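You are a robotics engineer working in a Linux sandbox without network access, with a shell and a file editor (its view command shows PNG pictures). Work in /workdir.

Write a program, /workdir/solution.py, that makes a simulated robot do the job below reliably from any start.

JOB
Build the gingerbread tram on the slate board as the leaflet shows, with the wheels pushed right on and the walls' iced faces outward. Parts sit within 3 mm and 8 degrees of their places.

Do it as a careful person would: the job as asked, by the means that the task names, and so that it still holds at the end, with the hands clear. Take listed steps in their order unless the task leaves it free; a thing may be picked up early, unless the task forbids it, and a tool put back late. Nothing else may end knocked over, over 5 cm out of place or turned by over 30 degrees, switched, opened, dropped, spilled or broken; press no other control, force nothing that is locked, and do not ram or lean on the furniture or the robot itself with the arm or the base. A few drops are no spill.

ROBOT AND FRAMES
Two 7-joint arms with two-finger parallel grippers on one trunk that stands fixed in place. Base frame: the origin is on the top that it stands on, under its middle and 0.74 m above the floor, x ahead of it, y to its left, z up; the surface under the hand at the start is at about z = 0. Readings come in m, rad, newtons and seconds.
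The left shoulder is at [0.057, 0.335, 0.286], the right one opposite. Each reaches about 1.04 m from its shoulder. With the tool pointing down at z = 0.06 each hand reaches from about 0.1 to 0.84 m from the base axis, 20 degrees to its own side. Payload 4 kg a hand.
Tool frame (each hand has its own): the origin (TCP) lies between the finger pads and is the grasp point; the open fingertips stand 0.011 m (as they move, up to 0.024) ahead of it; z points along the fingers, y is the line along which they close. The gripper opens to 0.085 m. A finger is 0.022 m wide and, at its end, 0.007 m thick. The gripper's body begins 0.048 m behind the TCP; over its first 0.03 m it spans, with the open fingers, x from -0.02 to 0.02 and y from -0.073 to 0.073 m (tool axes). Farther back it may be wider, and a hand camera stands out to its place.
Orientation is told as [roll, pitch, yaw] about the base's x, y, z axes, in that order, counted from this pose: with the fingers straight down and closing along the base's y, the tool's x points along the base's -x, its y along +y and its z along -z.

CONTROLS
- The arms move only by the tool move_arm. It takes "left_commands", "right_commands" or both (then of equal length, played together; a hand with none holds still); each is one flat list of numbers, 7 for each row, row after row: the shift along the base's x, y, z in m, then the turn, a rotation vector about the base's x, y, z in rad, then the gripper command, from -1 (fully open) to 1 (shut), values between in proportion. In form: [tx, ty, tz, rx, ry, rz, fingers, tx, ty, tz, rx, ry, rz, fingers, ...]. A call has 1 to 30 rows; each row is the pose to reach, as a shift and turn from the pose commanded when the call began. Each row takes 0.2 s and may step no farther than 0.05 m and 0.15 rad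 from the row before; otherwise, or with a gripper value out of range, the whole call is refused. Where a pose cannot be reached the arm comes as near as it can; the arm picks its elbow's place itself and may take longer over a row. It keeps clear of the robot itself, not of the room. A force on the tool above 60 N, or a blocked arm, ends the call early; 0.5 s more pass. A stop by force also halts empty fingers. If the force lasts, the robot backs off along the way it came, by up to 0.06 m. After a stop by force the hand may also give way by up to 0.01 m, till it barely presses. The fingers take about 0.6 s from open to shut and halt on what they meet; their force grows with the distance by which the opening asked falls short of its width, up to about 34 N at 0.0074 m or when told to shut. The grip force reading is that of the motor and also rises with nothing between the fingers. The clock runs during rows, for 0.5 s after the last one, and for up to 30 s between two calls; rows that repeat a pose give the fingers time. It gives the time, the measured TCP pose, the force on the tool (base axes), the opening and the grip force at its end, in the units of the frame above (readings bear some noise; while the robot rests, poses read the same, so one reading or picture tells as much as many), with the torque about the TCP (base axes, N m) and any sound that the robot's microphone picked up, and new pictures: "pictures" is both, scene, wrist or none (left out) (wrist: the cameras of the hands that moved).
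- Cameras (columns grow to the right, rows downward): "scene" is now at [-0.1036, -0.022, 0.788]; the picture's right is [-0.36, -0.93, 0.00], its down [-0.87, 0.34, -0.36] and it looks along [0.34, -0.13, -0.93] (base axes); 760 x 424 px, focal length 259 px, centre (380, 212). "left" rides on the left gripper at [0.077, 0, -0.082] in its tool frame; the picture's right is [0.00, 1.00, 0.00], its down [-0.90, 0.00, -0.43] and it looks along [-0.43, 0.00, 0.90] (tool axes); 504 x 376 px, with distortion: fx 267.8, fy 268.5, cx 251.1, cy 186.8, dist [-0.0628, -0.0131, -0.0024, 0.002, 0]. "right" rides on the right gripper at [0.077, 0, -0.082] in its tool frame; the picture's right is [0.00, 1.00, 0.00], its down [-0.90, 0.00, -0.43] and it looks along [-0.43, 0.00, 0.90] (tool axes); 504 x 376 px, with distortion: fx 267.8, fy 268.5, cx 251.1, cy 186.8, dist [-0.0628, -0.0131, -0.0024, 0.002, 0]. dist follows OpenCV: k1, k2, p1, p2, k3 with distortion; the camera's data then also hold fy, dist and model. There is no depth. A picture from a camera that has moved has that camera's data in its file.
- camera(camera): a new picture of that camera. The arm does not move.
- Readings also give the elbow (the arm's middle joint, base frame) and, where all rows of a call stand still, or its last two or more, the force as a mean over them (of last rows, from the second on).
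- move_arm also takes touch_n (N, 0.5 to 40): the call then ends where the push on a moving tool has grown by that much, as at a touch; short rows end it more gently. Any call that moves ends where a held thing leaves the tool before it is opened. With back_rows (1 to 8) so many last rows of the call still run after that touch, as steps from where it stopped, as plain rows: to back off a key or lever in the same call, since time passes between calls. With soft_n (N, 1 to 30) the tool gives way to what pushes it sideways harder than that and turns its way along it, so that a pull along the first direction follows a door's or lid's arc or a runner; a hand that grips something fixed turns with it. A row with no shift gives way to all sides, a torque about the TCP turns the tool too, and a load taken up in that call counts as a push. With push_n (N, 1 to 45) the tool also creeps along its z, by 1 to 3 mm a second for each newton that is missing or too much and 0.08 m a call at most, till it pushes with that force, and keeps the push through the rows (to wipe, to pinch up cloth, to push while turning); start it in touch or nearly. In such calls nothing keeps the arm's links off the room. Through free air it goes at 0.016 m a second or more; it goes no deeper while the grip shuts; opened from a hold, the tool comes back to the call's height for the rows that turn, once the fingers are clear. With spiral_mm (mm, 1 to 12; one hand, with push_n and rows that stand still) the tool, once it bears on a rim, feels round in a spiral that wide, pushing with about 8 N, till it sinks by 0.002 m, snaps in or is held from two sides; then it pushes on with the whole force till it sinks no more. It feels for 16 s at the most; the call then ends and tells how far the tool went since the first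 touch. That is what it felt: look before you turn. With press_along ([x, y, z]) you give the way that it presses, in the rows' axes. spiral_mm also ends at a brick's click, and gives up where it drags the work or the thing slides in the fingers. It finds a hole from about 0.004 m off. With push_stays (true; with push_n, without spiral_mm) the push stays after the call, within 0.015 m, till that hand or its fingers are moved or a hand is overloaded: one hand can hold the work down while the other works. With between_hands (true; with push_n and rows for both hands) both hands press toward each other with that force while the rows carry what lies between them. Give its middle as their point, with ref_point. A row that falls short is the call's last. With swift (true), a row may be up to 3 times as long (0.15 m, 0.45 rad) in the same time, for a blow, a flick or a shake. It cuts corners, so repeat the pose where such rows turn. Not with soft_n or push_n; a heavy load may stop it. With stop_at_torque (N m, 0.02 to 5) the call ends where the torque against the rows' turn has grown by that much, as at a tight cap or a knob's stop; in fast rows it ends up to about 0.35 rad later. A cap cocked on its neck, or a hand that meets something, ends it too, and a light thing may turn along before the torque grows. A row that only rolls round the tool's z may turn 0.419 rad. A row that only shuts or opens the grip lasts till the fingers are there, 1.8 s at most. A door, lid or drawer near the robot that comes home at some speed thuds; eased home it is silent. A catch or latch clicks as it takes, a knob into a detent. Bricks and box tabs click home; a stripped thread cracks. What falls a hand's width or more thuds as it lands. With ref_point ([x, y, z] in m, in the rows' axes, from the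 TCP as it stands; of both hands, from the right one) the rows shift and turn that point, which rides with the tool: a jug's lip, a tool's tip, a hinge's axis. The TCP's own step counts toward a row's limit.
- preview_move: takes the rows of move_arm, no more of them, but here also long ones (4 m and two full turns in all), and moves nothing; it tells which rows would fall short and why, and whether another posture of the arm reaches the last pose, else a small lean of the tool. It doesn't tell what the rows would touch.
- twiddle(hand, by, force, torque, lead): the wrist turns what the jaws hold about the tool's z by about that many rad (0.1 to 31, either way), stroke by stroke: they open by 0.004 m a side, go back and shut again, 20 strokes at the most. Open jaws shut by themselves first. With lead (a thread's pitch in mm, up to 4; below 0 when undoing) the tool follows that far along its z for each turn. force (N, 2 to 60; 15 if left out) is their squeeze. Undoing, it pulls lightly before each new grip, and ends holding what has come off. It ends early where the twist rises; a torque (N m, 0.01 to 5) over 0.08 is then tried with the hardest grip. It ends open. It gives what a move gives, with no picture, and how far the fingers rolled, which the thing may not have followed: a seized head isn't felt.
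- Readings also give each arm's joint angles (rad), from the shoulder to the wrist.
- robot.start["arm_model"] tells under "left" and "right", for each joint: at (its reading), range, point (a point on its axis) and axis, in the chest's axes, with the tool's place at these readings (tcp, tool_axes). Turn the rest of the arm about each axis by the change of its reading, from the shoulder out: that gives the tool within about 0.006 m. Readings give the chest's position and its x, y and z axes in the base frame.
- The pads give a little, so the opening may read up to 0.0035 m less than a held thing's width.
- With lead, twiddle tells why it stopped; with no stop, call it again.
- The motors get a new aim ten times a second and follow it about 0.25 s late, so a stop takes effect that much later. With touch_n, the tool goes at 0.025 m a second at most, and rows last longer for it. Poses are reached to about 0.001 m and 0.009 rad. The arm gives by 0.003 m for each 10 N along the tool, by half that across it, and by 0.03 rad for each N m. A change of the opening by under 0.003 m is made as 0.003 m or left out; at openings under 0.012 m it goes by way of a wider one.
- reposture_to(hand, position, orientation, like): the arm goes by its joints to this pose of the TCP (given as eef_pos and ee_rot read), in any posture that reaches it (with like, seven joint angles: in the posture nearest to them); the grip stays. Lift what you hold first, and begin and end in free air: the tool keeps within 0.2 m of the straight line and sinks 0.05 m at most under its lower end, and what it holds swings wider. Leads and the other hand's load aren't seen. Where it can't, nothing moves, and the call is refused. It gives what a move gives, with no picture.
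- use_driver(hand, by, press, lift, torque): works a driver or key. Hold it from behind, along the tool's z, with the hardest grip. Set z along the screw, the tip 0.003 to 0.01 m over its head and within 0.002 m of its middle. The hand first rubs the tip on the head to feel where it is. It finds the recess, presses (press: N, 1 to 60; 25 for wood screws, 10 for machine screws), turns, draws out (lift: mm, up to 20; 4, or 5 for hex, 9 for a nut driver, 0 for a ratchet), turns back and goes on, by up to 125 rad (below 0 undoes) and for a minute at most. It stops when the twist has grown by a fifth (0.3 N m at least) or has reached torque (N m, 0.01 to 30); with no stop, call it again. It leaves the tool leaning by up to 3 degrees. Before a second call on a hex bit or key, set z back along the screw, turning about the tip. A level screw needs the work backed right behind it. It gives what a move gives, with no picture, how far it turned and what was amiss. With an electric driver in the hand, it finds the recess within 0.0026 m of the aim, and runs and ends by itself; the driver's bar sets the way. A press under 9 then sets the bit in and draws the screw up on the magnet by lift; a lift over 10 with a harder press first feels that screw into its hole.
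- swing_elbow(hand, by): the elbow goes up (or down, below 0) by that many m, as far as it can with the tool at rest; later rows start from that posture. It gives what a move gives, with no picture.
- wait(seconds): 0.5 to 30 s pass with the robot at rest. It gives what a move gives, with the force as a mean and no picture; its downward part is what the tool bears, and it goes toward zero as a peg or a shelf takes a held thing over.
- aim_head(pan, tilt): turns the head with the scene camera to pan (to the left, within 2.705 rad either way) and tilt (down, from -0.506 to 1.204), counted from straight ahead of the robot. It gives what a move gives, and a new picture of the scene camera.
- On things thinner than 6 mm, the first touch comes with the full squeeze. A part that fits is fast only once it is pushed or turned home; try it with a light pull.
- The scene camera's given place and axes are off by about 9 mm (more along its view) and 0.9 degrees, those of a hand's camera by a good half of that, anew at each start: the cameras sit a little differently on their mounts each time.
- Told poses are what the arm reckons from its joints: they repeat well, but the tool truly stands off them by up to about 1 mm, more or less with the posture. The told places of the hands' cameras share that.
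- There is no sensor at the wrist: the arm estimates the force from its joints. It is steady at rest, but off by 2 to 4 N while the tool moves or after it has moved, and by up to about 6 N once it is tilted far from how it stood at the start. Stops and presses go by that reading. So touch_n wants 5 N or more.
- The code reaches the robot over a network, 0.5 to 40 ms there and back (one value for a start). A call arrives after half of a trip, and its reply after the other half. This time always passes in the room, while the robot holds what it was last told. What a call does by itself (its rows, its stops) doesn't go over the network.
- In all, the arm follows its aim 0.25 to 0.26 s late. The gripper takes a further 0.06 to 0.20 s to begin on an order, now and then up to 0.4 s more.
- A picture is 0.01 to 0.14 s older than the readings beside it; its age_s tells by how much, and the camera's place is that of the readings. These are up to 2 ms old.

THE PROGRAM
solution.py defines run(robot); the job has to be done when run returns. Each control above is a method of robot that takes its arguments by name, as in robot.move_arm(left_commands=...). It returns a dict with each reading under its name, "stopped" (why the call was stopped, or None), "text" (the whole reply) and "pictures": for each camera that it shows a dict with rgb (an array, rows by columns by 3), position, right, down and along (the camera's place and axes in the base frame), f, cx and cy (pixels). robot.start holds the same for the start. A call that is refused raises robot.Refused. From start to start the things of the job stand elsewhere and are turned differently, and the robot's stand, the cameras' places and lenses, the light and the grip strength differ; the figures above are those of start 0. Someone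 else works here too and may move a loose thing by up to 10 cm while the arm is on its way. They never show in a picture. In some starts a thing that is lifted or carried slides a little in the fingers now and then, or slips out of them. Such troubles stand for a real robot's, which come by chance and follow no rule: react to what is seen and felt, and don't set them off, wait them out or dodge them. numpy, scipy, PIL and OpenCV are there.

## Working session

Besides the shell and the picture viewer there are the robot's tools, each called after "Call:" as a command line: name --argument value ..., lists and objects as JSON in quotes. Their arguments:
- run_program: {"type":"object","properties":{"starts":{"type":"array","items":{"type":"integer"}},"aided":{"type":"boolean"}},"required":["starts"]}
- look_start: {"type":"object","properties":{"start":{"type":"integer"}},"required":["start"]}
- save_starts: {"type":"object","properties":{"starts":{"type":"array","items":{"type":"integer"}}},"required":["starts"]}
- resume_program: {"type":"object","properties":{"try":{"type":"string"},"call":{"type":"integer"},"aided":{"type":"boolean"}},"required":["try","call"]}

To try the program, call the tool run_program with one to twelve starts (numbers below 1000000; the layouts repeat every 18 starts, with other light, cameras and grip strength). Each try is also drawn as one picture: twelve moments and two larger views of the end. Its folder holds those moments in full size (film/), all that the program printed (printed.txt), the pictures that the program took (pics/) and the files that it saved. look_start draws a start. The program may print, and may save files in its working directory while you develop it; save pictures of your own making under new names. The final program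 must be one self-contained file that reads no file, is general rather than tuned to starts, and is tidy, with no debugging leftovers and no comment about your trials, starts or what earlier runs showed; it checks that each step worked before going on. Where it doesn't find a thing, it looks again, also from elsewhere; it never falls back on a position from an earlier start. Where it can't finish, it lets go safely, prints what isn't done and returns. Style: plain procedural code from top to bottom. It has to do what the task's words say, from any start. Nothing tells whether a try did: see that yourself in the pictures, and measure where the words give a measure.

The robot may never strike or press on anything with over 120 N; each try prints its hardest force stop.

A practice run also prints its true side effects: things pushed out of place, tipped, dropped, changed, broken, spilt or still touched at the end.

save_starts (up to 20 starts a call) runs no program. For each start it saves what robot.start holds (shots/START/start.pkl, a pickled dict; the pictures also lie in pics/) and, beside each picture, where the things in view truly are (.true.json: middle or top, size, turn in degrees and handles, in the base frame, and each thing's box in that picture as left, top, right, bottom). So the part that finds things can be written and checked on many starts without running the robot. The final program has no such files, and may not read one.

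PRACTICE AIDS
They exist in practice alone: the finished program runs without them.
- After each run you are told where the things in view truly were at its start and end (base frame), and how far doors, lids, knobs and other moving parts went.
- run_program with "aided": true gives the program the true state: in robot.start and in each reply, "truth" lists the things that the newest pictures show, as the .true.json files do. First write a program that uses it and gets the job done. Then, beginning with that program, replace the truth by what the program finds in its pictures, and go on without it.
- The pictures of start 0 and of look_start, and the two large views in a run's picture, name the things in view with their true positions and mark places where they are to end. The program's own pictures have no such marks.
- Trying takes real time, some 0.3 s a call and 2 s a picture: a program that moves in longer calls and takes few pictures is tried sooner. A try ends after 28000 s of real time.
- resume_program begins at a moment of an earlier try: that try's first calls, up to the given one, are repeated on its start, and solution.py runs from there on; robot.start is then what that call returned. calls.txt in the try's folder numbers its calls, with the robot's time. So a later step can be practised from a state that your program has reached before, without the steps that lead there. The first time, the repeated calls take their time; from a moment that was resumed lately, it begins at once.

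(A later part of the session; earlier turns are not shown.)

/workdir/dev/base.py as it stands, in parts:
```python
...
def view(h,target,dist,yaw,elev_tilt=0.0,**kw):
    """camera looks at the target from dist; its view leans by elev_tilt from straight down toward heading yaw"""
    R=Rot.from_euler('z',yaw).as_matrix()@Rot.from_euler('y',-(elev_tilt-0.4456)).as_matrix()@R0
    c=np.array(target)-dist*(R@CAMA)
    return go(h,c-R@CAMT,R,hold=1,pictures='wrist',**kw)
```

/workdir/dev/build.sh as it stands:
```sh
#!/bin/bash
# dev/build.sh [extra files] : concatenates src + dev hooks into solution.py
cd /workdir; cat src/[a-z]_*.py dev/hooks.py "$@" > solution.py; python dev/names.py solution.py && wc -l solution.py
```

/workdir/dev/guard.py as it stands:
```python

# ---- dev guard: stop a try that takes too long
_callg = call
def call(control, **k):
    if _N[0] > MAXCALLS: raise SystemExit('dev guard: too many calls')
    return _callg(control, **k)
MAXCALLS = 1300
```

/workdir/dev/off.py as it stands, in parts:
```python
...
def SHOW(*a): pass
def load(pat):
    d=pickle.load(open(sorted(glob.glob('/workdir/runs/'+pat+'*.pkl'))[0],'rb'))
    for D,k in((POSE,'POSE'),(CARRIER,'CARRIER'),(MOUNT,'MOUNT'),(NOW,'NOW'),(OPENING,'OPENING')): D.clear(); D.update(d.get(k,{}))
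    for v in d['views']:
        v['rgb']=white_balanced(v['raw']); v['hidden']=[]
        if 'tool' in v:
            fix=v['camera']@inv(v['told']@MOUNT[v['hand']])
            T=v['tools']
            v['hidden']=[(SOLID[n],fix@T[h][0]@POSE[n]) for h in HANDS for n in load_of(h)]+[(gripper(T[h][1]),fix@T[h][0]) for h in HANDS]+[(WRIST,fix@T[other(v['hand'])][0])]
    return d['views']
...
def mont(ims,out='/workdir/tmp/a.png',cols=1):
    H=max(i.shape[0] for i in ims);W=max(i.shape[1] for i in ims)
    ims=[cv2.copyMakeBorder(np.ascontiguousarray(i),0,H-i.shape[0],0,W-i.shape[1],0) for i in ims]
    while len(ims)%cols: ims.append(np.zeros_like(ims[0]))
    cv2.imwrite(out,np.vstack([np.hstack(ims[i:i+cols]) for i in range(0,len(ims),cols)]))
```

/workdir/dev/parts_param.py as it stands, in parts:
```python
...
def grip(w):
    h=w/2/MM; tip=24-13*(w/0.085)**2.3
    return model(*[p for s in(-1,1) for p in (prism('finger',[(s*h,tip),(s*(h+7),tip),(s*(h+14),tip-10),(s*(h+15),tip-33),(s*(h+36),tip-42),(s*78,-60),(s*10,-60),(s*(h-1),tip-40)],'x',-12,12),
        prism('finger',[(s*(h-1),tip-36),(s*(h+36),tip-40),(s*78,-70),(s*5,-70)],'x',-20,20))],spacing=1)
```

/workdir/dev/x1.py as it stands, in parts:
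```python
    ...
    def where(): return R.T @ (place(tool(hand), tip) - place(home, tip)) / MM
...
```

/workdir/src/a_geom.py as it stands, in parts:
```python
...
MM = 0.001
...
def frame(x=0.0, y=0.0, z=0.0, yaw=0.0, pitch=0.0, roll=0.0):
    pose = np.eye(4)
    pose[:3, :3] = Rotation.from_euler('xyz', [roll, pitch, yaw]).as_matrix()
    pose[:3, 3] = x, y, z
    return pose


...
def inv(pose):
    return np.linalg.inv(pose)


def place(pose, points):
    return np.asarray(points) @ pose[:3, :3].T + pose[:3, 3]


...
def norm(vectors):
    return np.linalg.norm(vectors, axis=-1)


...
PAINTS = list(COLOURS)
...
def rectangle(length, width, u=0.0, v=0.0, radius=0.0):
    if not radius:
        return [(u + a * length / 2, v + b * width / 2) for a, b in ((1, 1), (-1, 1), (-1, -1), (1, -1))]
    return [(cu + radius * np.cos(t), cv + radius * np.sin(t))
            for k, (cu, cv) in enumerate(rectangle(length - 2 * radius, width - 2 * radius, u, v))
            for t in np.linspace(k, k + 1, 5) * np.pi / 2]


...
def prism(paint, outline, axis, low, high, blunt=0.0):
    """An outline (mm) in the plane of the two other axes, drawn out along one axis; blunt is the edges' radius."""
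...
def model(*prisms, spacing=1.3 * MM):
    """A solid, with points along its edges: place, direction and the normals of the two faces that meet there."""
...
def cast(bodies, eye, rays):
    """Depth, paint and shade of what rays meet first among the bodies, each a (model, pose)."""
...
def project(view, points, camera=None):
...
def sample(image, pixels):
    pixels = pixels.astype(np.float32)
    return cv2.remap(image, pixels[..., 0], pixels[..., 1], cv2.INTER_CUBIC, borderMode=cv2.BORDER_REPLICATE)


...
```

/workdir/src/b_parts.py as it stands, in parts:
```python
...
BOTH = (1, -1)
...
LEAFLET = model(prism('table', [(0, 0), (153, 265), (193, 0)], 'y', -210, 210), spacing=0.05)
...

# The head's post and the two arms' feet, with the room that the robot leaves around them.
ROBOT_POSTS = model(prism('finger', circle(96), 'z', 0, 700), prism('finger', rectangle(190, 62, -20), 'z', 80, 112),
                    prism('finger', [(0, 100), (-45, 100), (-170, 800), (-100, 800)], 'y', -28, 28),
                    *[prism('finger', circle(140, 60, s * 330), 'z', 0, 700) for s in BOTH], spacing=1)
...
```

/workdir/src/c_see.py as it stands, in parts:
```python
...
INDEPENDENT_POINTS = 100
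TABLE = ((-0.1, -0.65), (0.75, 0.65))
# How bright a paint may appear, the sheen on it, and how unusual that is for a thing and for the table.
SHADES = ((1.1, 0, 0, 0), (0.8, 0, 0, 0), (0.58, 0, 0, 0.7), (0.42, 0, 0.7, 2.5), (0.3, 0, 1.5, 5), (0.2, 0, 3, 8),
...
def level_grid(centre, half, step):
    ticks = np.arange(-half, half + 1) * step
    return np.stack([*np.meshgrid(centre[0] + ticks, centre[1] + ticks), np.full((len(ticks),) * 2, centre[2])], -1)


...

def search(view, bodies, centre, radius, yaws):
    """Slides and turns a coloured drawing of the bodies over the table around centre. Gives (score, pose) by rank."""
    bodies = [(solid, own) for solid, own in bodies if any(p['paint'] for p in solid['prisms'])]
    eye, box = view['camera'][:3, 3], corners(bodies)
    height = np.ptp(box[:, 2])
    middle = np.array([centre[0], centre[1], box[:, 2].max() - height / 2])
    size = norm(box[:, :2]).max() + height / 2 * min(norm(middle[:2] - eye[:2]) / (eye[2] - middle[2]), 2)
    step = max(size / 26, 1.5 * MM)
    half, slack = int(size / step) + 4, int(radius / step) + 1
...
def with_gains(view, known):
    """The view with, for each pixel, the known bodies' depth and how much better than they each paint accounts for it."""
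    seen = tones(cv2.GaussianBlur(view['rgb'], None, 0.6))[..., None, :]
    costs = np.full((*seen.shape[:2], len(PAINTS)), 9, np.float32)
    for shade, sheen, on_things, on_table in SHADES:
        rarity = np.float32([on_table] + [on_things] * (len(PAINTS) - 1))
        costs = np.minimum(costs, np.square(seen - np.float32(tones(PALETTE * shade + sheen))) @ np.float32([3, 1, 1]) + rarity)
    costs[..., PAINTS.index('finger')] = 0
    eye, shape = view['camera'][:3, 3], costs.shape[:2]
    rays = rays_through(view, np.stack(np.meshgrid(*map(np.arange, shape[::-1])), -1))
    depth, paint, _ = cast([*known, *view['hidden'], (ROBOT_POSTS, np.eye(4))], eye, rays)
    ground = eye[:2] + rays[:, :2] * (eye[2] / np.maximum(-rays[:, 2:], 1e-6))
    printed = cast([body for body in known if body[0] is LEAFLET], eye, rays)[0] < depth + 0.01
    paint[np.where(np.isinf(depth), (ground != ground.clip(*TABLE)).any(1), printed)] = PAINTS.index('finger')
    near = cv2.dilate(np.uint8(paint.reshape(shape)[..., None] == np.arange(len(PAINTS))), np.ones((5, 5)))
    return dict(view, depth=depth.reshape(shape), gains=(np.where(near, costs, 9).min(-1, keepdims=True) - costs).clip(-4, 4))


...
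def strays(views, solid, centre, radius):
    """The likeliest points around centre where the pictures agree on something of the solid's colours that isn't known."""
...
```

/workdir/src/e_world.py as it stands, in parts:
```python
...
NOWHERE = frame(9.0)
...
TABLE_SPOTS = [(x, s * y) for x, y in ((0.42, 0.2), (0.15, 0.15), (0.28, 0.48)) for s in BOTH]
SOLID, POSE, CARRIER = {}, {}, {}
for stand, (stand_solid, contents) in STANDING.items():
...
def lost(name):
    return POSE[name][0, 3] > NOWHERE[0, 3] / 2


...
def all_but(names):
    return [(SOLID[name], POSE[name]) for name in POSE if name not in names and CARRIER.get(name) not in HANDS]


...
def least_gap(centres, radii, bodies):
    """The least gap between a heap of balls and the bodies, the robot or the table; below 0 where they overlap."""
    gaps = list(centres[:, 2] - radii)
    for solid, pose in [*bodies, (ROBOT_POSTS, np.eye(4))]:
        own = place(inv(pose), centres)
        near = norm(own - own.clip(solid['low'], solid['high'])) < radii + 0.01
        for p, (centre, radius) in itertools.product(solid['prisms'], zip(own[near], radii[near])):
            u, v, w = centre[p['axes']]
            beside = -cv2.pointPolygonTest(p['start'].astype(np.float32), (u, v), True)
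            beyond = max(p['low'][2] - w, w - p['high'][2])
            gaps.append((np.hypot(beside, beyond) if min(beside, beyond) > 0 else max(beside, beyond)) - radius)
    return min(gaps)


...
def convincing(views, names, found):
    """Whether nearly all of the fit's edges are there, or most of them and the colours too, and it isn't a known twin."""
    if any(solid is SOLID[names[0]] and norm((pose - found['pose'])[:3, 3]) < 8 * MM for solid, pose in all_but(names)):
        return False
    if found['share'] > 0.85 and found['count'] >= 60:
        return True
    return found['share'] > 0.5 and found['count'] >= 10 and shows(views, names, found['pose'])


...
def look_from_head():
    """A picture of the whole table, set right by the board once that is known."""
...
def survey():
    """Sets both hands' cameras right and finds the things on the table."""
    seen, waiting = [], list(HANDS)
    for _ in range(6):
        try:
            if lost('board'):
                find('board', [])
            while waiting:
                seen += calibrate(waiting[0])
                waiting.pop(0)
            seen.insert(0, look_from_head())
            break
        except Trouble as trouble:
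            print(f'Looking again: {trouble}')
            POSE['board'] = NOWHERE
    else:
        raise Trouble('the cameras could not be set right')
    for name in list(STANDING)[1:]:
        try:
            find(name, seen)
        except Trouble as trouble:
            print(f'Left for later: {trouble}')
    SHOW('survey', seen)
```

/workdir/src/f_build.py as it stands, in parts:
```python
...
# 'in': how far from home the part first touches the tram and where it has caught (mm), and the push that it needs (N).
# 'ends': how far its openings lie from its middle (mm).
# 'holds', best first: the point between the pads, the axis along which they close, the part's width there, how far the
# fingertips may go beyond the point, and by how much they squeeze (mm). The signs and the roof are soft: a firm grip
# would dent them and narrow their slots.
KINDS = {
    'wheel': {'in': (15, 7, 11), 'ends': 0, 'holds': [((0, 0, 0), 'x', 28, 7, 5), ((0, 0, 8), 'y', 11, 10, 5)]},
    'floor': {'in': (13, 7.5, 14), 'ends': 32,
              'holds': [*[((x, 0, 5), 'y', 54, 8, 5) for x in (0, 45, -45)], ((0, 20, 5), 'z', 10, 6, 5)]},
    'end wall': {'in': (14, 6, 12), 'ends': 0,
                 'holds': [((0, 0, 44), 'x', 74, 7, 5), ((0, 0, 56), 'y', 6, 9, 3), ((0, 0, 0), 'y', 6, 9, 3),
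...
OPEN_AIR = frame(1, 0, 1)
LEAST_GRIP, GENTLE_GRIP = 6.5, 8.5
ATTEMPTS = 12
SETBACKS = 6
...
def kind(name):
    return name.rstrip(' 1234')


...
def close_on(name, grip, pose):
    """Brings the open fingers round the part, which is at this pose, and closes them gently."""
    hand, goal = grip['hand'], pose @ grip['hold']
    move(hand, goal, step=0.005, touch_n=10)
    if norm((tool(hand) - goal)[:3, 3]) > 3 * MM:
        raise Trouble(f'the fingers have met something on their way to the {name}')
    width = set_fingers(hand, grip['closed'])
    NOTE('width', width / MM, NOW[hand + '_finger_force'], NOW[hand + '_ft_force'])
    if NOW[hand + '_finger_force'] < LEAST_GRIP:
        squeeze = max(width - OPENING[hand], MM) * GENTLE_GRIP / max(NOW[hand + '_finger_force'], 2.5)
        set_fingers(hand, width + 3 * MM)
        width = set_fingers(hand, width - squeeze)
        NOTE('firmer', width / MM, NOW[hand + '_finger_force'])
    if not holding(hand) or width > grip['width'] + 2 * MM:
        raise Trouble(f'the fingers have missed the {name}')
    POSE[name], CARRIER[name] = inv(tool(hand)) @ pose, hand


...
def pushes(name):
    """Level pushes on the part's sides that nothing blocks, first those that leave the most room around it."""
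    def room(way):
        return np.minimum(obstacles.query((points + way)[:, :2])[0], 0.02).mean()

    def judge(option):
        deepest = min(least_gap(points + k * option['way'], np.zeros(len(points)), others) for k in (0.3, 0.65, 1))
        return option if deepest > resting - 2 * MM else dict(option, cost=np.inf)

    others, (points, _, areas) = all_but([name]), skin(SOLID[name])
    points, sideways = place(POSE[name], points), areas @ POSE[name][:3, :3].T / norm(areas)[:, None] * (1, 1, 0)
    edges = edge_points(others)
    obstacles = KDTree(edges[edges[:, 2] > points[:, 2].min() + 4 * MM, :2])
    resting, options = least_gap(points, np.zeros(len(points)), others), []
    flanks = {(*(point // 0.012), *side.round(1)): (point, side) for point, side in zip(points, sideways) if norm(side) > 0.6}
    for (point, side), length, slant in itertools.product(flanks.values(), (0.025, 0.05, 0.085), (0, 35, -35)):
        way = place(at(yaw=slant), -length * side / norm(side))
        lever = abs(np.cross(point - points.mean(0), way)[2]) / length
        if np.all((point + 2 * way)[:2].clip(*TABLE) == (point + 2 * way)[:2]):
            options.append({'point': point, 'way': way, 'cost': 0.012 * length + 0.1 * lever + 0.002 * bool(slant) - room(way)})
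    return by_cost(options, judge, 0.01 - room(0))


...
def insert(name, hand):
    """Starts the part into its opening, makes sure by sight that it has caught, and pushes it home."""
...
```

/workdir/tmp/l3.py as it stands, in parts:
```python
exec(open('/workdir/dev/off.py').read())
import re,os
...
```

View /workdir/tmp/a.png

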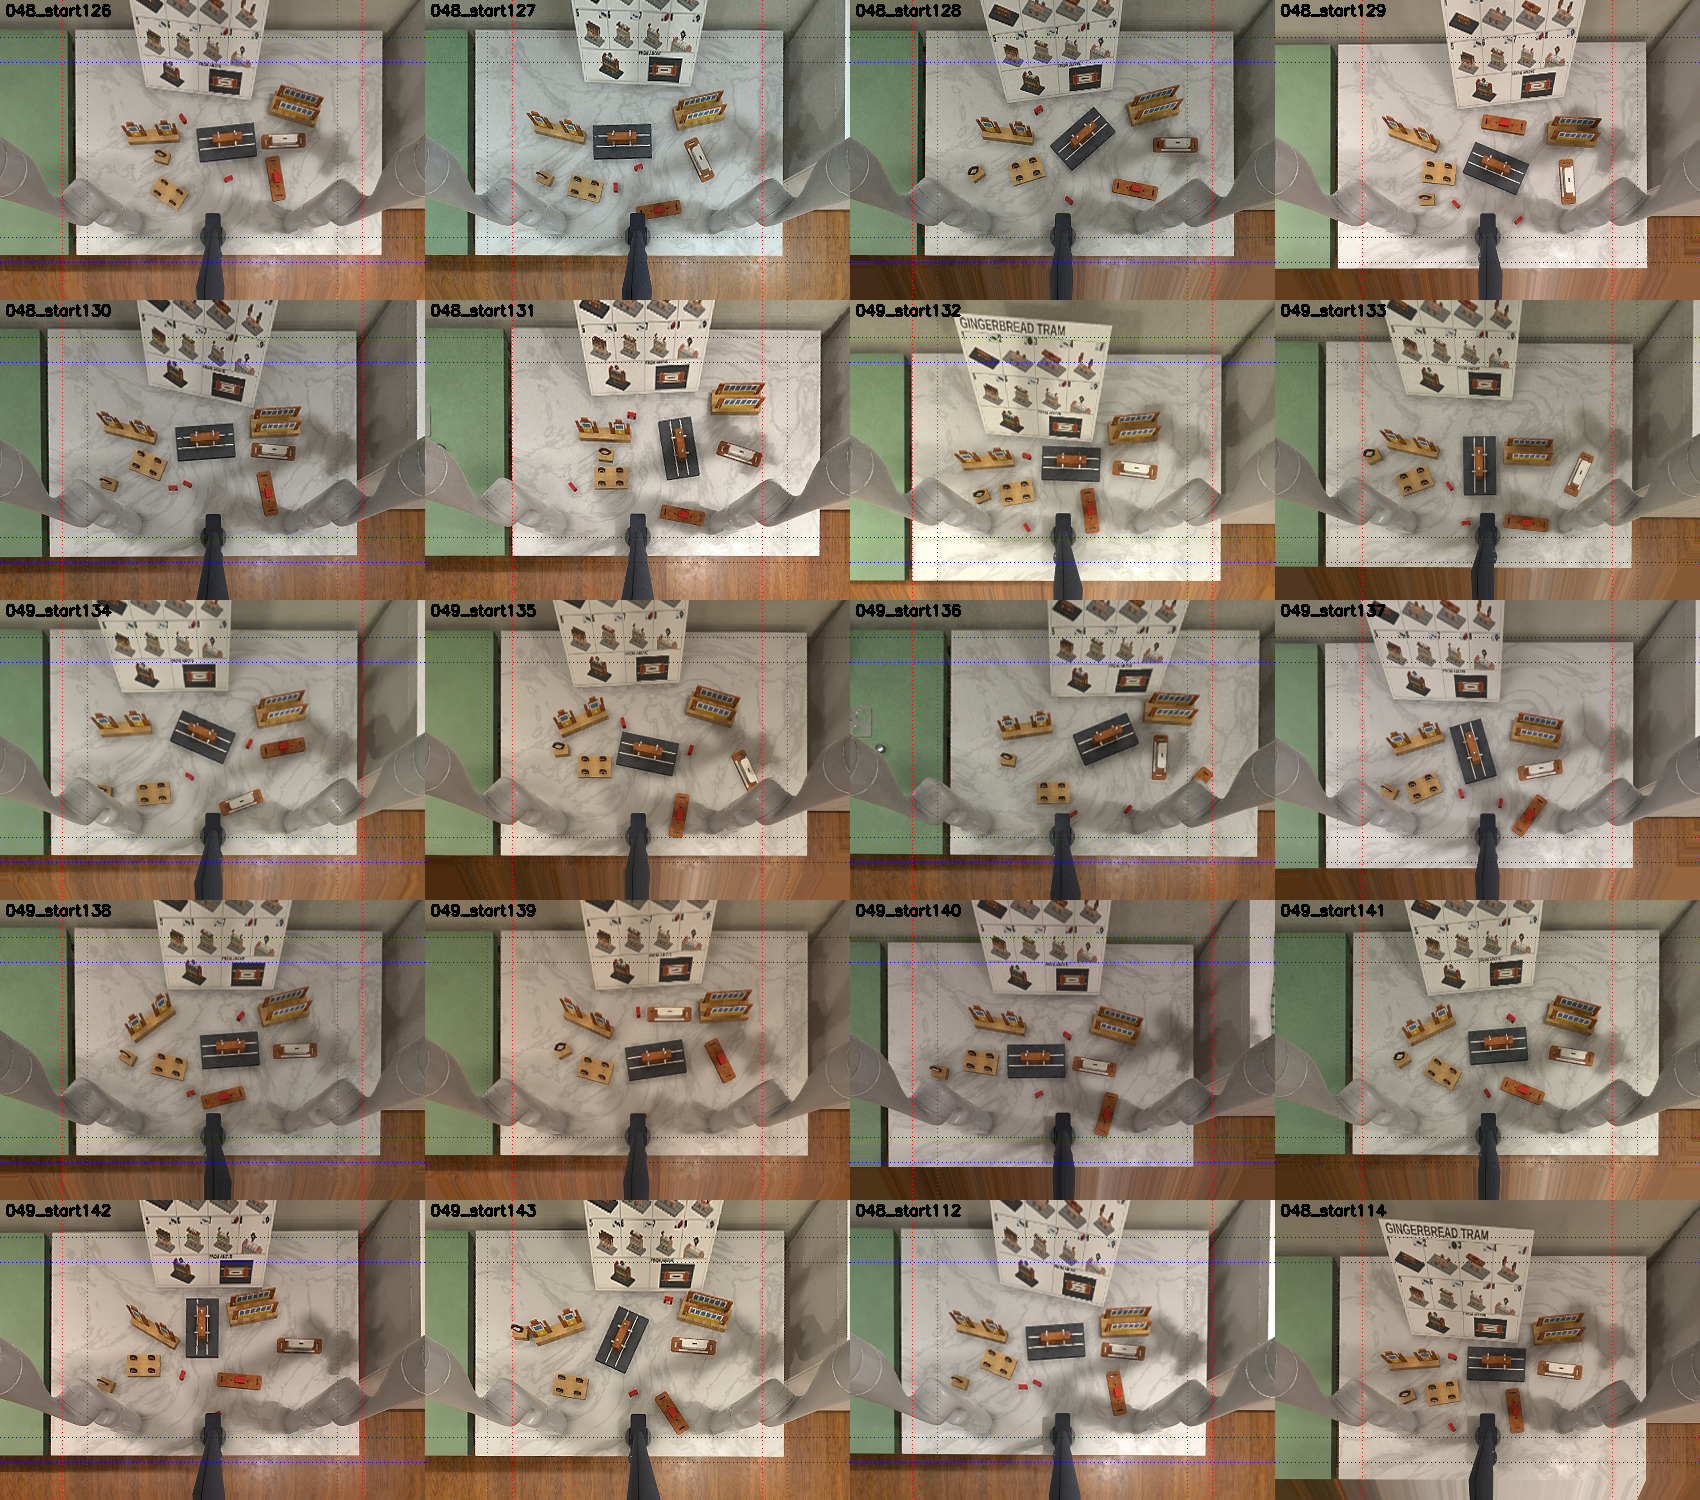

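```bash
cd /workdir; cat > tmp/m2.py <<'E'
import glob,re
rows=[]
for f in sorted(glob.glob('/workdir/runs/04[3-9]_start*/log.txt')):
    L=open(f).read().split('\n')
    for i,l in enumerate(L):
        m=re.search(r"fallen (.*?) \((\S+), (\d+)\) \[(.*?)\] up",l)
        if m and float(m[2])>0.42:
            s=re.search(r"shows .* (\S+)$",L[i+1])
            nxt=next((x for x in L[i+1:i+4] if 'shows' not in x),'')
            rows.append((float(m[2]),int(m[3]),s[1] if s else '-',m[1],f.split('/')[-2].replace('_start',' '),' '.join('%.0f'%float(x) for x in m[4].split()),'ACC' if 'is home' in nxt else 'rej'))
for r in sorted(rows):
    if r[0]<0.8 or r[-1]=='rej': print(*r)
print(len(rows))
E
python tmp/m2.py
```

```text
0.43 78 - pantograph 049 138 -89 -99 16 rej
0.43 98 - pantograph 046 114 212 -636 17 rej
0.45 47 - wheel 1 049 133 204 153 8 rej
0.46 47 - wheel 3 045 100 -91 -283 11 rej
0.47 76 - wheel 3 045 100 311 469 11 rej
0.49 25 - pantograph 046 114 314 -30 35 rej
0.49 41 - wheel 1 049 133 205 155 8 rej
0.5 1 - wheel 3 045 100 376 -184 27 rej
0.5 2 - wheel 1 049 133 347 244 43 rej
0.5 36 - wheel 1 049 133 94 -99 18 rej
0.52 111 0.559 pantograph 046 114 15 30 59 rej
0.53 8 - wheel 3 049 142 442 35 24 rej
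0.56 18 - wheel 1 049 133 56 84 7 rej
0.56 18 - wheel 3 045 100 415 -247 35 rej
0.57 4 - pantograph 049 138 352 -130 108 rej
0.57 23 - wheel 3 045 100 408 -209 115 rej
0.58 14 - pantograph 049 138 342 -129 116 rej
0.59 450 0.808 side wall 2 048 124 524 -148 33 ACC
0.6 3 - wheel 3 049 142 436 42 16 rej
0.61 125 0.517 pantograph 049 134 313 49 25 rej
0.62 128 0.545 pantograph 046 114 20 30 68 rej
0.62 246 0.572 pantograph 049 134 312 50 28 rej
0.66 58 0.405 pantograph 049 134 311 49 26 rej
0.67 35 0.852 wheel 3 045 100 416 -246 35 ACC
0.68 28 - wheel 3 045 100 20 -27 52 rej
0.68 263 0.592 pantograph 049 134 310 49 29 rej
0.68 267 0.598 pantograph 049 134 310 49 29 rej
0.69 88 0.673 wheel 2 049 140 348 24 29 ACC
0.69 270 0.565 pantograph 049 134 310 50 28 rej
0.7 114 0.724 pantograph 049 137 393 18 40 ACC
0.7 260 0.559 pantograph 049 134 310 50 28 rej
0.72 277 0.571 pantograph 049 134 310 50 28 rej
0.74 103 0.663 wheel 3 049 135 349 -138 28 ACC
0.74 844 0.977 side wall 2 046 112 421 -85 16 ACC
0.77 102 0.744 wheel 2 049 142 393 80 27 ACC
0.77 187 0.777 sign 2 048 124 351 42 130 ACC
0.77 501 0.896 end wall 1 046 113 409 -68 45 ACC
0.77 901 0.902 side wall 1 049 132 396 -276 36 ACC
0.79 34 0.383 wheel 3 045 100 20 -27 52 rej
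0.8 16 - wheel 3 045 100 409 -170 35 rej
1.0 1 - wheel 1 049 133 225 -347 7 rej
1.0 1 - wheel 3 045 100 366 -175 42 rej
1.0 1 - wheel 3 045 100 372 -177 32 rej
1.0 1 - wheel 3 049 142 334 247 186 rej
1.0 2 - wheel 3 049 142 392 44 14 rej
1.0 2 - wheel 3 049 142 432 42 11 rej
1.0 9 - wheel 1 049 133 318 28 18 rej
101
```

```bash
cd /workdir; cp -r src tmp/src_049; python - <<'E'
import re
def sub(f,a,b):
    s=open(f).read(); assert s.count(a)==1,(f,a,s.count(a)); open(f,'w').write(s.replace(a,b))
sub('src/b_parts.py',"""# The head's post and""","""# What lies around the table top: a higher counter on its right, the wall behind it, and other things at or below its level.
TABLE_SIZE = np.array([900, 1230])
SURROUNDINGS = model(*[prism('finger', rectangle(2000, 2000, *np.multiply(side, TABLE_SIZE / 2 + 985)), 'z', -1, height)
                       for side, height in (((0, -1), 170), ((1, 0), 900), ((0, 1), 0), ((-1, 0), 0))], spacing=0.05)

# The head's post and""")
sub('src/c_see.py',"TABLE = ((-0.1, -0.65), (0.75, 0.65))\n","")
sub('src/c_see.py',"""    ground = eye[:2] + rays[:, :2] * (eye[2] / np.maximum(-rays[:, 2:], 1e-6))
    printed = cast([body for body in known if body[0] is LEAFLET], eye, rays)[0] < depth + 0.01
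    paint[np.where(np.isinf(depth), (ground != ground.clip(*TABLE)).any(1), printed)] = PAINTS.index('finger')
""","""    printed = cast([body for body in known if body[0] is LEAFLET], eye, rays)[0] < depth + 0.01
    paint[printed] = PAINTS.index('finger')
""")
sub('src/c_see.py',"""def search(view, bodies, centre""","""def table_pose(view):
    \"\"\"Where the table top is, by the drop in brightness across its outline.\"\"\"
    grid = level_grid((0.33, 0, 0), 170, 5 * MM)
    outline = np.zeros(TABLE_SIZE[::-1] // 5 - 8, np.float32)
    outline = np.pad(np.pad(outline, 4, constant_values=1), 4, constant_values=-1)
    score = cv2.matchTemplate(np.log(sample(view['rgb'], project(view, grid))[..., 2].clip(20, 180)), outline, cv2.TM_CCORR)
    return frame(*grid[tuple(np.unravel_index(score.argmax(), score.shape) + np.array(outline.shape) // 2)])


def search(view, bodies, centre""")
sub('src/e_world.py',"SOLID, POSE, CARRIER = {}, {}, {}","SOLID, POSE, CARRIER = {'table': SURROUNDINGS}, {'table': NOWHERE}, {}")
sub('src/e_world.py',"""            seen.insert(0, look_from_head())
""","""            seen.insert(0, look_from_head())
            POSE['table'] = table_pose(seen[0])
""")
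sub('src/e_world.py',"""    if found['share'] > 0.85 and found['count'] >= 60:
        return True
""","""    if found['share'] > 0.85 and found['count'] >= 60 or found['share'] > 0.65 and found['count'] >= 200:
        return True
""")
sub('src/e_world.py','"""Whether nearly all of the fit\'s edges are there, or most of them and the colours too, and it isn\'t a known twin."""','"""Whether the fit\'s edges are there in plenty, or most of them and the colours too, and it isn\'t a known twin."""')
sub('src/f_build.py',"""        if np.all((point + 2 * way)[:2].clip(*TABLE) == (point + 2 * way)[:2]):
""","""        if np.all(np.abs(place(inv(POSE['table']), point + way)[:2]) < TABLE_SIZE / 2 * MM - 0.1):
""")
E
dev/build.sh dev/guard.py; sed -i 's/^def load(pat):/def load(pat):/; s/    for v in d\[.views.\]:/    POSE.setdefault("table",NOWHERE)\n&/' dev/off.py
cat > tmp/m1.py <<'E'
exec(open('/workdir/dev/off.py').read())
ims=[]
for r in sys.argv[1:]:
    f=sorted(glob.glob('/workdir/runs/'+r+'/s*_survey.pkl'))[0]
    vs=load(f[len('/workdir/runs/'):-4]); v=vs[0]
    xs=np.arange(0.95,-0.25,-0.005); ys=np.arange(0.85,-0.85,-0.005)
    G=np.stack([*np.meshgrid(xs,ys,indexing='ij'),np.zeros((len(xs),len(ys)))],-1)
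    im=sample(v['raw'],project(v,G))[:,:,::-1].copy()
    T=table_pose(v); print(r,T[:2,3]/MM,end='; ')
    for s in BOTH:
        im[::3,int((0.85-T[1,3]-s*0.615)/0.005)]=(0,0,255); im[int((0.95-T[0,3]-s*0.45)/0.005),::3]=(0,0,255)
    cv2.putText(im,r,(5,15),0,0.5,(0,0,0),2); ims.append(im)
mont(ims,cols=5)
E
python tmp/m1.py 048_start126 048_start127 048_start128 048_start129 048_start130 048_start131 049_start132 049_start133 049_start134 049_start135 049_start136 049_start137 049_start138 049_start139 049_start140 049_start141 049_start142 049_start143 048_start112 048_start114
```

```text
unused: []
1912 solution.py
048_start126 [385. -60.]; 048_start127 [385.  40.]; 048_start128 [380. -65.]; 048_start129 [330. -15.]; 048_start130 [380.  45.]; 048_start131 [ 380. -110.]; 049_start132 [280. -10.]; 049_start133 [335.  40.]; 049_start134 [385.  40.]; 049_start135 [380. -60.]; 049_start136 [ 385. -165.]; 049_start137 [330.  35.]; 049_start138 [380. -60.]; 049_start139 [380. -60.]; 049_start140 [335.  90.]; 049_start141 [385. -70.]; 049_start142 [380.  35.]; 049_start143 [380.  35.]; 048_start112 [385.  35.]; 048_start114 [280. -15.]; 
```

View /workdir/tmp/a.png

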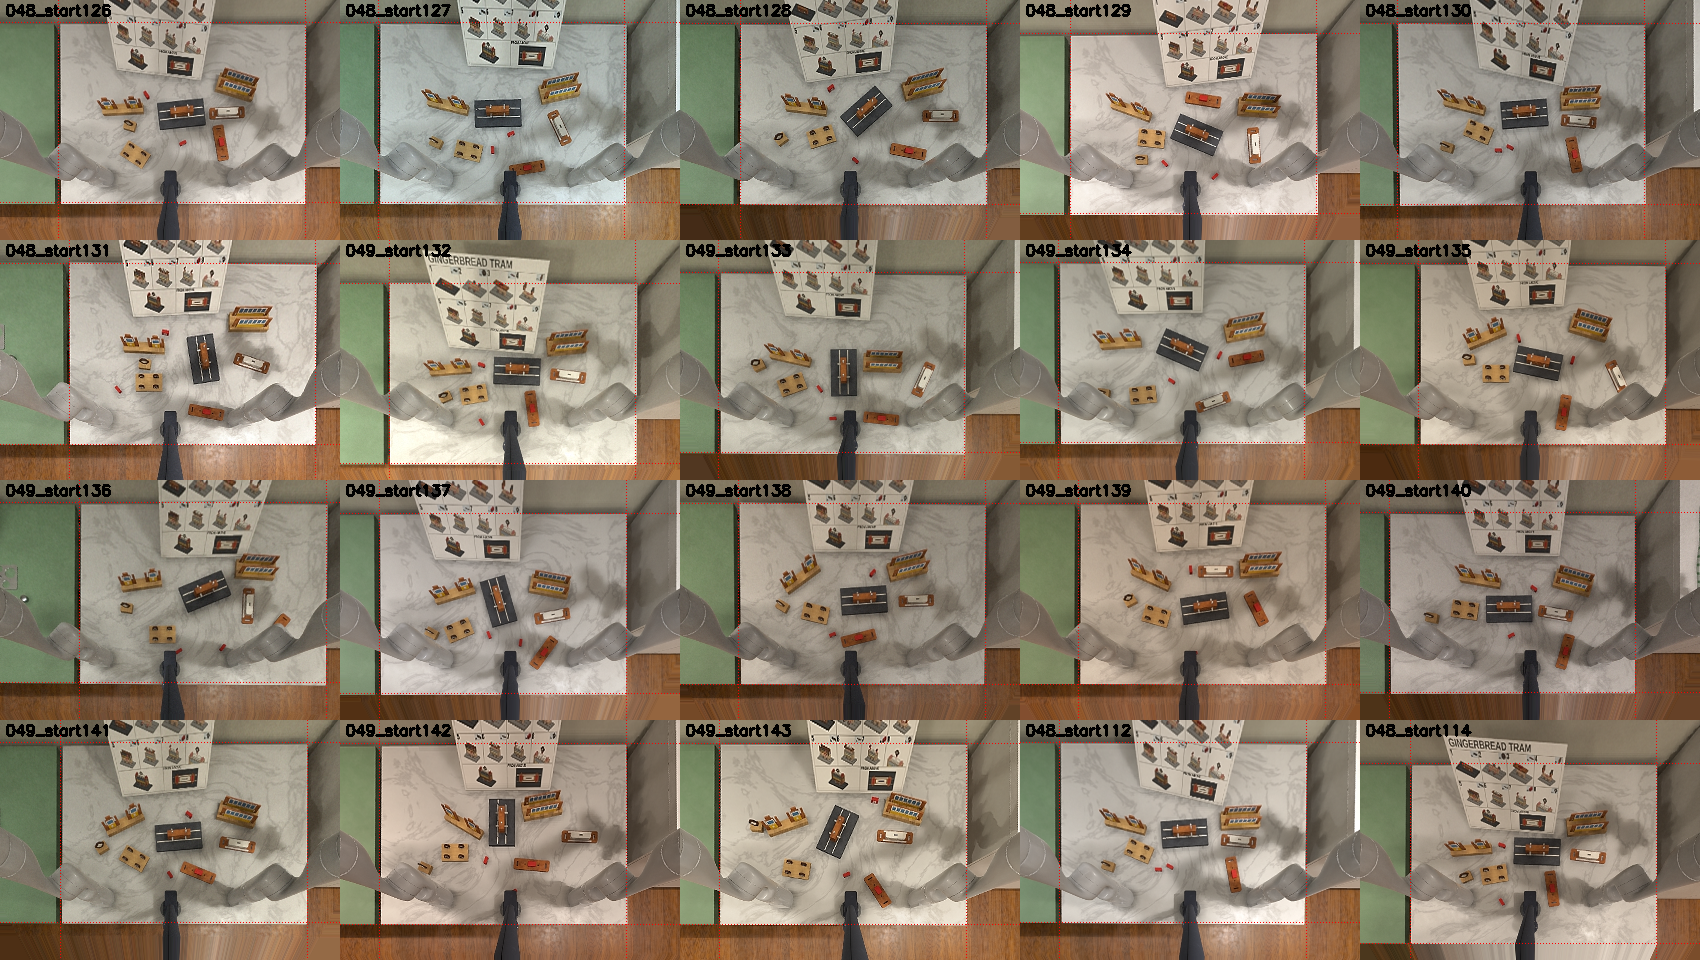

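```bash
cd /workdir; python - <<'E'
def sub(f,a,b):
    s=open(f).read(); assert s.count(a)==1,(f,a,s.count(a)); open(f,'w').write(s.replace(a,b))
sub('src/e_world.py',"""    gaps = list(centres[:, 2] - radii)
    for solid, pose in [*bodies, (ROBOT_POSTS, np.eye(4))]:
        own = place(inv(pose), centres)
        near = norm(own - own.clip(solid['low'], solid['high'])) < radii + 0.01
        for p, (centre, radius) in itertools.product(solid['prisms'], zip(own[near], radii[near])):
            u, v, w = centre[p['axes']]
            beside = -cv2.pointPolygonTest(p['start'].astype(np.float32), (u, v), True)
            beyond = max(p['low'][2] - w, w - p['high'][2])
            gaps.append((np.hypot(beside, beyond) if min(beside, beyond) > 0 else max(beside, beyond)) - radius)
""","""    def near(points, box):
        return norm(points - points.clip(box['low'], box['high'])) < radii + 0.01

    gaps = list(centres[:, 2] - radii)
    for solid, pose in [*bodies, (ROBOT_POSTS, np.eye(4))]:
        own = place(inv(pose), centres)
        for p in solid['prisms'] if near(own, solid).any() else ():
            for u, v, w, radius in np.c_[own[:, p['axes']], radii][near(own[:, p['axes']], p)]:
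                beside = -cv2.pointPolygonTest(p['start'].astype(np.float32), (u, v), True)
                beyond = max(p['low'][2] - w, w - p['high'][2])
                gaps.append((np.hypot(beside, beyond) if min(beside, beyond) > 0 else max(beside, beyond)) - radius)
""")
E
cat > tmp/m3.py <<'E'
import glob,re,collections,numpy as np
rows=collections.defaultdict(list)
for f in sorted(glob.glob('/workdir/runs/04[589]_start*/log.txt')+glob.glob('/workdir/runs/04[67]_start*/log.txt')):
    cur=None
    for l in open(f):
        m=re.search(r"\] grip (\D+?)( \d)? \('(\w+)', (\d), ",l)
        if m: cur=dict(F=None,slip=0,p=0,f=f.split('/')[-2]); rows[m[1],m[4]].append(cur)
        elif cur:
            m=re.search(r"\] (width|firmer) (\S+) (\S+)",l)
            if m and not cur['p']: cur['F']=float(m[3])
            cur['p']+=' caught ' in l
            if 'TROUBLE' in l and ('left the tool;' in l or 'slipped' in l): cur['slip']=1
for k,v in sorted(rows.items()):
    v=[c for c in v if c['F']]
    if len(v)>2: print(k,len(v),'F',np.percentile([c['F'] for c in v],[0,10,50,90,100]).round(0),'slips',[(c['f'].replace('_start',' '),c['F']) for c in v if c['slip']])
E
python tmp/m3.py
```

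```text
('end wall', '0') 80 F [ 7.  9. 12. 16. 18.] slips [('046 113', 7.8)]
('end wall', '1') 16 F [11. 12. 25. 40. 40.] slips []
('floor', '0') 44 F [ 8. 11. 15. 19. 20.] slips [('045 105', 13.8), ('048 114', 16.0)]
('floor', '1') 6 F [ 8. 10. 14. 17. 19.] slips []
('floor', '2') 4 F [11. 12. 14. 19. 21.] slips []
('pantograph', '0') 47 F [ 6. 12. 24. 39. 41.] slips [('049 136', 11.8), ('049 137', 6.5)]
('pantograph', '2') 3 F [10. 10. 12. 12. 12.] slips []
('roof', '0') 59 F [ 7.  7. 12. 20. 24.] slips [('047 114', 15.6), ('047 122', 14.9), ('048 124', 6.8), ('048 131', 7.9), ('049 139', 7.2), ('049 141', 10.2)]
('side wall', '0') 97 F [ 7. 14. 27. 39. 42.] slips [('045 108', 29.5), ('046 112', 35.0), ('048 124', 39.5), ('048 130', 32.3), ('048 131', 18.8)]
('sign', '0') 94 F [ 6.  7.  8. 12. 14.] slips []
('sign', '1') 4 F [ 8.  8.  9. 11. 12.] slips []
('wheel', '0') 200 F [ 0.  9. 13. 18. 21.] slips [('048 122', 16.8), ('049 140', 13.0), ('049 140', 14.8), ('049 142', 12.2)]
```

```bash
cd /workdir; python - <<'E'
import re
def sub(f,a,b):
    s=open(f).read(); assert s.count(a)==1,(f,a,s.count(a)); open(f,'w').write(s.replace(a,b))
f='src/f_build.py'
sub(f,"""# 'ends': how far its openings lie from its middle (mm).
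""","""# 'ends': how far its openings lie from its middle (mm).
# 'grip': the force with which to hold it (N). The signs and the roof are soft: a hard grip would narrow their slots.
""")
sub(f,"""and by how much they squeeze (mm). The signs and the roof are soft: a firm grip
# would dent them and narrow their slots.
""","""and by how much they squeeze at first (mm).
""")
sub(f,"""'ends': 0, 'holds': [((0, 0, 0), 'x', 28""","""'ends': 0,
              'holds': [((0, 0, 0), 'x', 28""")
s=open(f).read()
def r(m): return m[0]+" 'grip': %s,"%('8.5' if m[1]=='sign' else '12.5')
s,n=re.subn(r"    '([a-z ]+)': \{'in': \([^)]*\), 'ends': \d+,",r,s); assert n==7
open(f,'w').write(s)
sub(f,"LEAST_GRIP, GENTLE_GRIP = 6.5, 8.5\n","")
sub(f,"""    hand, goal = grip['hand'], pose @ grip['hold']
""","""    hand, goal, force = grip['hand'], pose @ grip['hold'], KINDS[kind(name)]['grip']
""")
sub(f,"< LEAST_GRIP:","< 0.8 * force:")
sub(f,"* GENTLE_GRIP /","* force /")
E
sed -n 1,36p src/f_build.py; dev/build.sh dev/guard.py
cat > tmp/m4.py <<'E'
exec(open('/workdir/dev/off.py').read())
def table(run):
    f=sorted(glob.glob('/workdir/runs/'+run+'/s*_survey.pkl'))[0]
    return table_pose(load(f[len('/workdir/runs/'):-4])[0])
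for run,name in (('049_start138','pantograph'),('049_start134','pantograph'),('049_start142','wheel 3'),('049_start133','wheel 1')):
    T=table(run)
    fs=[f for f in sorted(glob.glob('/workdir/runs/'+run+'/s*_around.pkl'))]
    n=0
    for f in fs:
        if glob.glob(f.replace('_around','_*_close')): continue
        vs=load(f[len('/workdir/runs/'):-4]); POSE['table']=T
        if not lost(name): continue
        n+=1
        if n>7: break
        v=vs[0]; ctr=v['camera'][:3,3]+v['camera'][:3,:3]@[0,-0.146,1]*0.39
        print(run,f[-16:],ctr/MM); strays([with_gains(v,all_but([])) for v in vs],SOLID[name],ctr,0.25)
E
python tmp/m4.py
```

```text
# ---------------------------------------------------------------- choosing a grip

# 'in': how far from home the part first touches the tram and where it has caught (mm), and the push that it needs (N).
# 'ends': how far its openings lie from its middle (mm).
# 'grip': the force with which to hold it (N). The signs and the roof are soft: a hard grip would narrow their slots.
# 'holds', best first: the point between the pads, the axis along which they close, the part's width there, how far the
# fingertips may go beyond the point, and by how much they squeeze at first (mm).
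KINDS = {
    'wheel': {'in': (15, 7, 11), 'ends': 0, 'grip': 12.5,
              'holds': [((0, 0, 0), 'x', 28, 7, 5), ((0, 0, 8), 'y', 11, 10, 5)]},
    'floor': {'in': (13, 7.5, 14), 'ends': 32, 'grip': 12.5,
              'holds': [*[((x, 0, 5), 'y', 54, 8, 5) for x in (0, 45, -45)], ((0, 20, 5), 'z', 10, 6, 5)]},
    'end wall': {'in': (14, 6, 12), 'ends': 0, 'grip': 12.5,
                 'holds': [((0, 0, 44), 'x', 74, 7, 5), ((0, 0, 56), 'y', 6, 9, 3), ((0, 0, 0), 'y', 6, 9, 3),
                           *[((s * 26, 0, 30), 'z', 60, 7, 5) for s in BOTH]]},
    'side wall': {'in': (60, 22, 12), 'ends': 70, 'grip': 12.5,
                  'holds': [*[((x, 0, z), 'y', 6, 14, 3) for z in (53, 7) for x in (0, 40, -40)],
                            *[((x, 0, 30), 'z', 60, 7, 5) for x in (20, -20, 58, -58)]]},
    'roof': {'in': (16, 8, 12), 'ends': 70, 'grip': 12.5,
             'holds': [((0, 0, 13), 'y', 30, 6, 2), *[((s * 45, 0, 3), 'y', 56, 8, 3) for s in BOTH],
                       ((0, 22, 3), 'z', 6, 6, 3)]},
    'sign': {'in': (10, 2, 11), 'ends': 0, 'grip': 8.5,
             'holds': [((0, 0, 9), axis, width, 8, 2.5) for axis, width in (('x', 34), ('y', 15), ('z', 18))]},
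    'pantograph': {'in': (13, 5, 11), 'ends': 0, 'grip': 12.5,
                   'holds': [((0, 0, 24), 'y', 6, 10, 3), ((0, 0, 19), 'slant', 39, 7, 5), ((0, 0, 19), 'x', 50, 7, 5),
                             ((0, 0, 12.5), 'z', 51, 7, 5), ((0, 0, -6), 'x', 16, 4, 5), ((0, 0, -5), 'y', 6, 12, 3)]}}
CLOSING = {'x': at(yaw=90), 'y': at(), 'z': at(roll=90), 'slant': at(pitch=39) @ at(yaw=90)}
ASIDES = (0, 8.3, -8.3, 11.5, -11.5)
OPEN_AIR = frame(1, 0, 1)
ATTEMPTS = 12
SETBACKS = 6

# Guesses at a slide in the fingers (mm down, degrees of swing), and shifts (mm) for a part that has missed its opening.
SLIDES = [(0, 0), (4, 0), (2, 7), (2, -7), (9, 0), (2, 15), (2, -15), (8, 10), (8, -10), (-5, 0), (0, 25), (0, -25)]
unused: []
1914 solution.py
049_start138 /s520_around.pkl [316.38 322.67   8.6 ]
stray [307.   325.79  39.  ] 0.036
049_start138 /s560_around.pkl [421.45 190.94   8.52]
stray [308.95 325.31  45.  ] 0.048
049_start138 /s593_around.pkl [ 420.14 -199.15    5.35]
stray [342.02  -8.53 135.  ] 0.036
stray [ 354.52 -142.9    75.  ] 0.033
049_start138 /s628_around.pkl [152.22 139.93   9.06]
049_start138 /s651_around.pkl [ 150.94 -148.93    6.24]
049_start138 /s672_around.pkl [277.74 490.56   8.62]
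stray [318.36 346.81  51.  ] 0.026
049_start138 /s707_around.pkl [ 281.81 -478.48    5.86]
049_start134 s1003_around.pkl [276.12 476.97   3.96]
049_start134 s1014_around.pkl [ 283.19 -485.74    4.98]
049_start134 /s644_around.pkl [311.42  45.86   4.31]
stray [311.42  42.73  27.  ] 0.131
stray [417.67  95.86 135.  ] 0.028
049_start134 /s682_around.pkl [423.07 201.28   3.53]
stray [310.57  48.15  45.  ] 0.082
049_start134 /s709_around.pkl [ 417.56 -193.66    5.46]
stray [308.19  50.09  39.  ] 0.051
049_start134 /s732_around.pkl [153.04 150.88   4.07]
stray [309.29  47.76  45.  ] 0.031
049_start134 /s775_around.pkl [ 146.39 -146.03    5.62]
049_start142 /s259_around.pkl [332.73 178.04  -6.29]
stray [392.1   24.91  21.  ] 0.021
049_start142 /s299_around.pkl [420.63 204.84  -6.74]
stray [442.5   54.84  15.  ] 0.029
stray [373.75  45.47  27.  ] 0.025
049_start142 /s342_around.pkl [ 419.34 -198.29   11.83]
stray [441.21  23.59  21.  ] 0.035
stray [397.46   7.96 111.  ] 0.027
049_start142 /s364_around.pkl [149.12 153.17  11.76]
stray [133.49 262.54   9.  ] 0.267
stray [99.12 -9.33 15.  ] 0.050
049_start142 /s371_around.pkl [ 150.46 -144.88   -6.71]
stray [ 94.21 -32.38   9.  ] 0.039
049_start142 /s381_around.pkl [281.07 484.15  -6.38]
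stray [446.69 284.15  39.  ] 0.044
049_start142 /s406_around.pkl [ 279.14 -476.37   11.54]
049_start133 /s082_around.pkl [191.4  313.56   0.71]
stray [69.53 88.56 15.  ] 0.090
stray [200.78 160.44   9.  ] 0.031
049_start133 /s118_around.pkl [427.45 201.89   2.11]
stray [305.58  48.77  15.  ] 0.035
049_start133 /s145_around.pkl [ 423.34 -202.34    9.38]
stray [ 195.21 -330.47    9.  ] 0.023
049_start133 /s161_around.pkl [152.28 147.03   9.34]
stray [217.9  156.41  15.  ] 0.047
stray [180.4  137.66  21.  ] 0.022
049_start133 /s194_around.pkl [ 156.52 -147.35    1.54]
stray [ 94.02 -91.1    9.  ] 0.053
stray [  87.77 -147.35    9.  ] 0.042
049_start133 /s222_around.pkl [288.32 483.34   2.51]
stray [335.19 233.34  39.  ] 0.026
049_start133 /s247_around.pkl [ 282.82 -482.45    9.44]
```

```bash
cd /workdir; cat runs/049_start142/printed.txt | cut -c1-200; awk -F'[][ ]' '$2>=360 && $2<=470' runs/049_start142/log.txt | cut -c1-260 | head -50
```

```text
Trouble with the wheel 2: the held thing left the tool (harness)
Trouble with the wheel 3: stopped (right hand): the held thing left the tool; the commanded pose is now the measured one
No picture from there: no hand gets there
No picture from there: no hand gets there
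No picture from there: no hand gets there
Trouble with the wheel 3: the wheel 3 is nowhere to be seen
Trouble with the floor: the held thing left the tool (harness)
Trouble with the side wall 2: the held thing left the tool (harness)
Trouble with the roof: the held thing left the tool (harness)
Trouble with the sign 1: the held thing left the tool (harness)
Trouble with the sign 1: the sign 1 and its place are not both to be seen
The tram is built.
[364 966/1434] stray [134.38 259.38  15.  ] 0.247
[364 966/1434] stray [100.    -9.38  21.  ] 0.043
[371 993/1476] stray [ 93.75 -31.25   9.  ] 0.056
[381 1024/1534] stray [445.62 283.12  39.  ] 0.040
[381 1024/1534] stray [142.5  273.75   3.  ] 0.027
[394 1048/1584] stray [357.12 272.62 153.  ] 0.042
[394 1048/1604] fallen wheel 3 (1.0, 1) [333.7  247.23 185.56] up [-0.2   0.9  -0.38] [(0.0, 0), (0.5, 2), (0.0, 0), (0.0, 0), (0.41, -86), (0.64, -28), (0.33, -40), (0.0, 0), (0.37, -56), (0.36, -126), (1.0, 9), (0.0, 0), (1.0, 9), (0.0, 0)]
[406 1081/1652] stray [ 333.12 -608.12  153.  ] 0.691
[406 1081/1652] stray [ 376.88 -608.12  153.  ] 0.640
[418 1104/1691] stray [ 249.12 -602.12    3.  ] 0.384
[418 1104/1691] stray [ 396.12 -590.12    3.  ] 0.249
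[418 1104/1710] fallen wheel 3 (0.35, 19) [ 257.51 -607.53   15.4 ] up [0.68 0.71 0.19] [(0.26, 159), (0.27, 160), (0.25, 157), (0.35, 182), (0.31, 173), (0.33, 179), (0.29, 166), (0.34, 167), (0.28, 163), (0.29, 167), (0.31, 160), (0.34, 163), (0.31, 158), (0
[430 1127/1750] stray [ 438.38 -590.12    3.  ] 0.285
[430 1127/1751] stray [ 393.38 -591.62    3.  ] 0.261
[430 1127/1767] fallen wheel 3 (0.24, 15) [ 438.6  -587.78   12.07] up [0.13 0.35 0.93] [(0.24, 70), (0.13, 57), (0.28, 43), (0.21, 34), (0.31, -4), (0.24, 44), (0.24, 59), (0.17, 47), (0.32, 15), (0.32, -20), (0.17, -39), (0.42, -83), (0.38, -124), (0.39, -54
[430 1127/1767] TROUBLE wheel 3 the wheel 3 is nowhere to be seen
[441 1163/1812] stray [377.97  38.52  15.  ] 0.047
[441 1163/1812] stray [462.35  22.9   15.  ] 0.040
[454 1183/1868] stray [383.97  26.52  21.  ] 0.025
[454 1183/1868] stray [440.97  56.52  21.  ] 0.024
[454 1183/1888] fallen wheel 3 (1.0, 2) [392.45  43.74  14.28] up [-0.22 -0.97 -0.07] [(1.0, -227), (0.94, -480), (1.0, -316), (0.8, -87), (0.81, -69), (0.81, -89), (1.0, 7), (0.95, -55), (0.91, -40), (0.8, -87), (0.8, 0), (0.89, 0), (1.0, 6), (0.91, 0)]
[468 1209/1933] stray [441.35  54.4   15.  ] 0.039
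[468 1209/1950] fallen wheel 3 (0.6, 3) [435.61  42.06  16.16] up [0.09 0.99 0.12] [(1.0, -109), (1.0, -123), (0.65, -89), (1.0, 2), (0.25, 7), (1.0, -69), (0.6, 13), (0.39, -42), (1.0, -5), (1.0, -1), (0.82, -35), (0.24, -14), (0.15, -9), (0.5, -11)]
```

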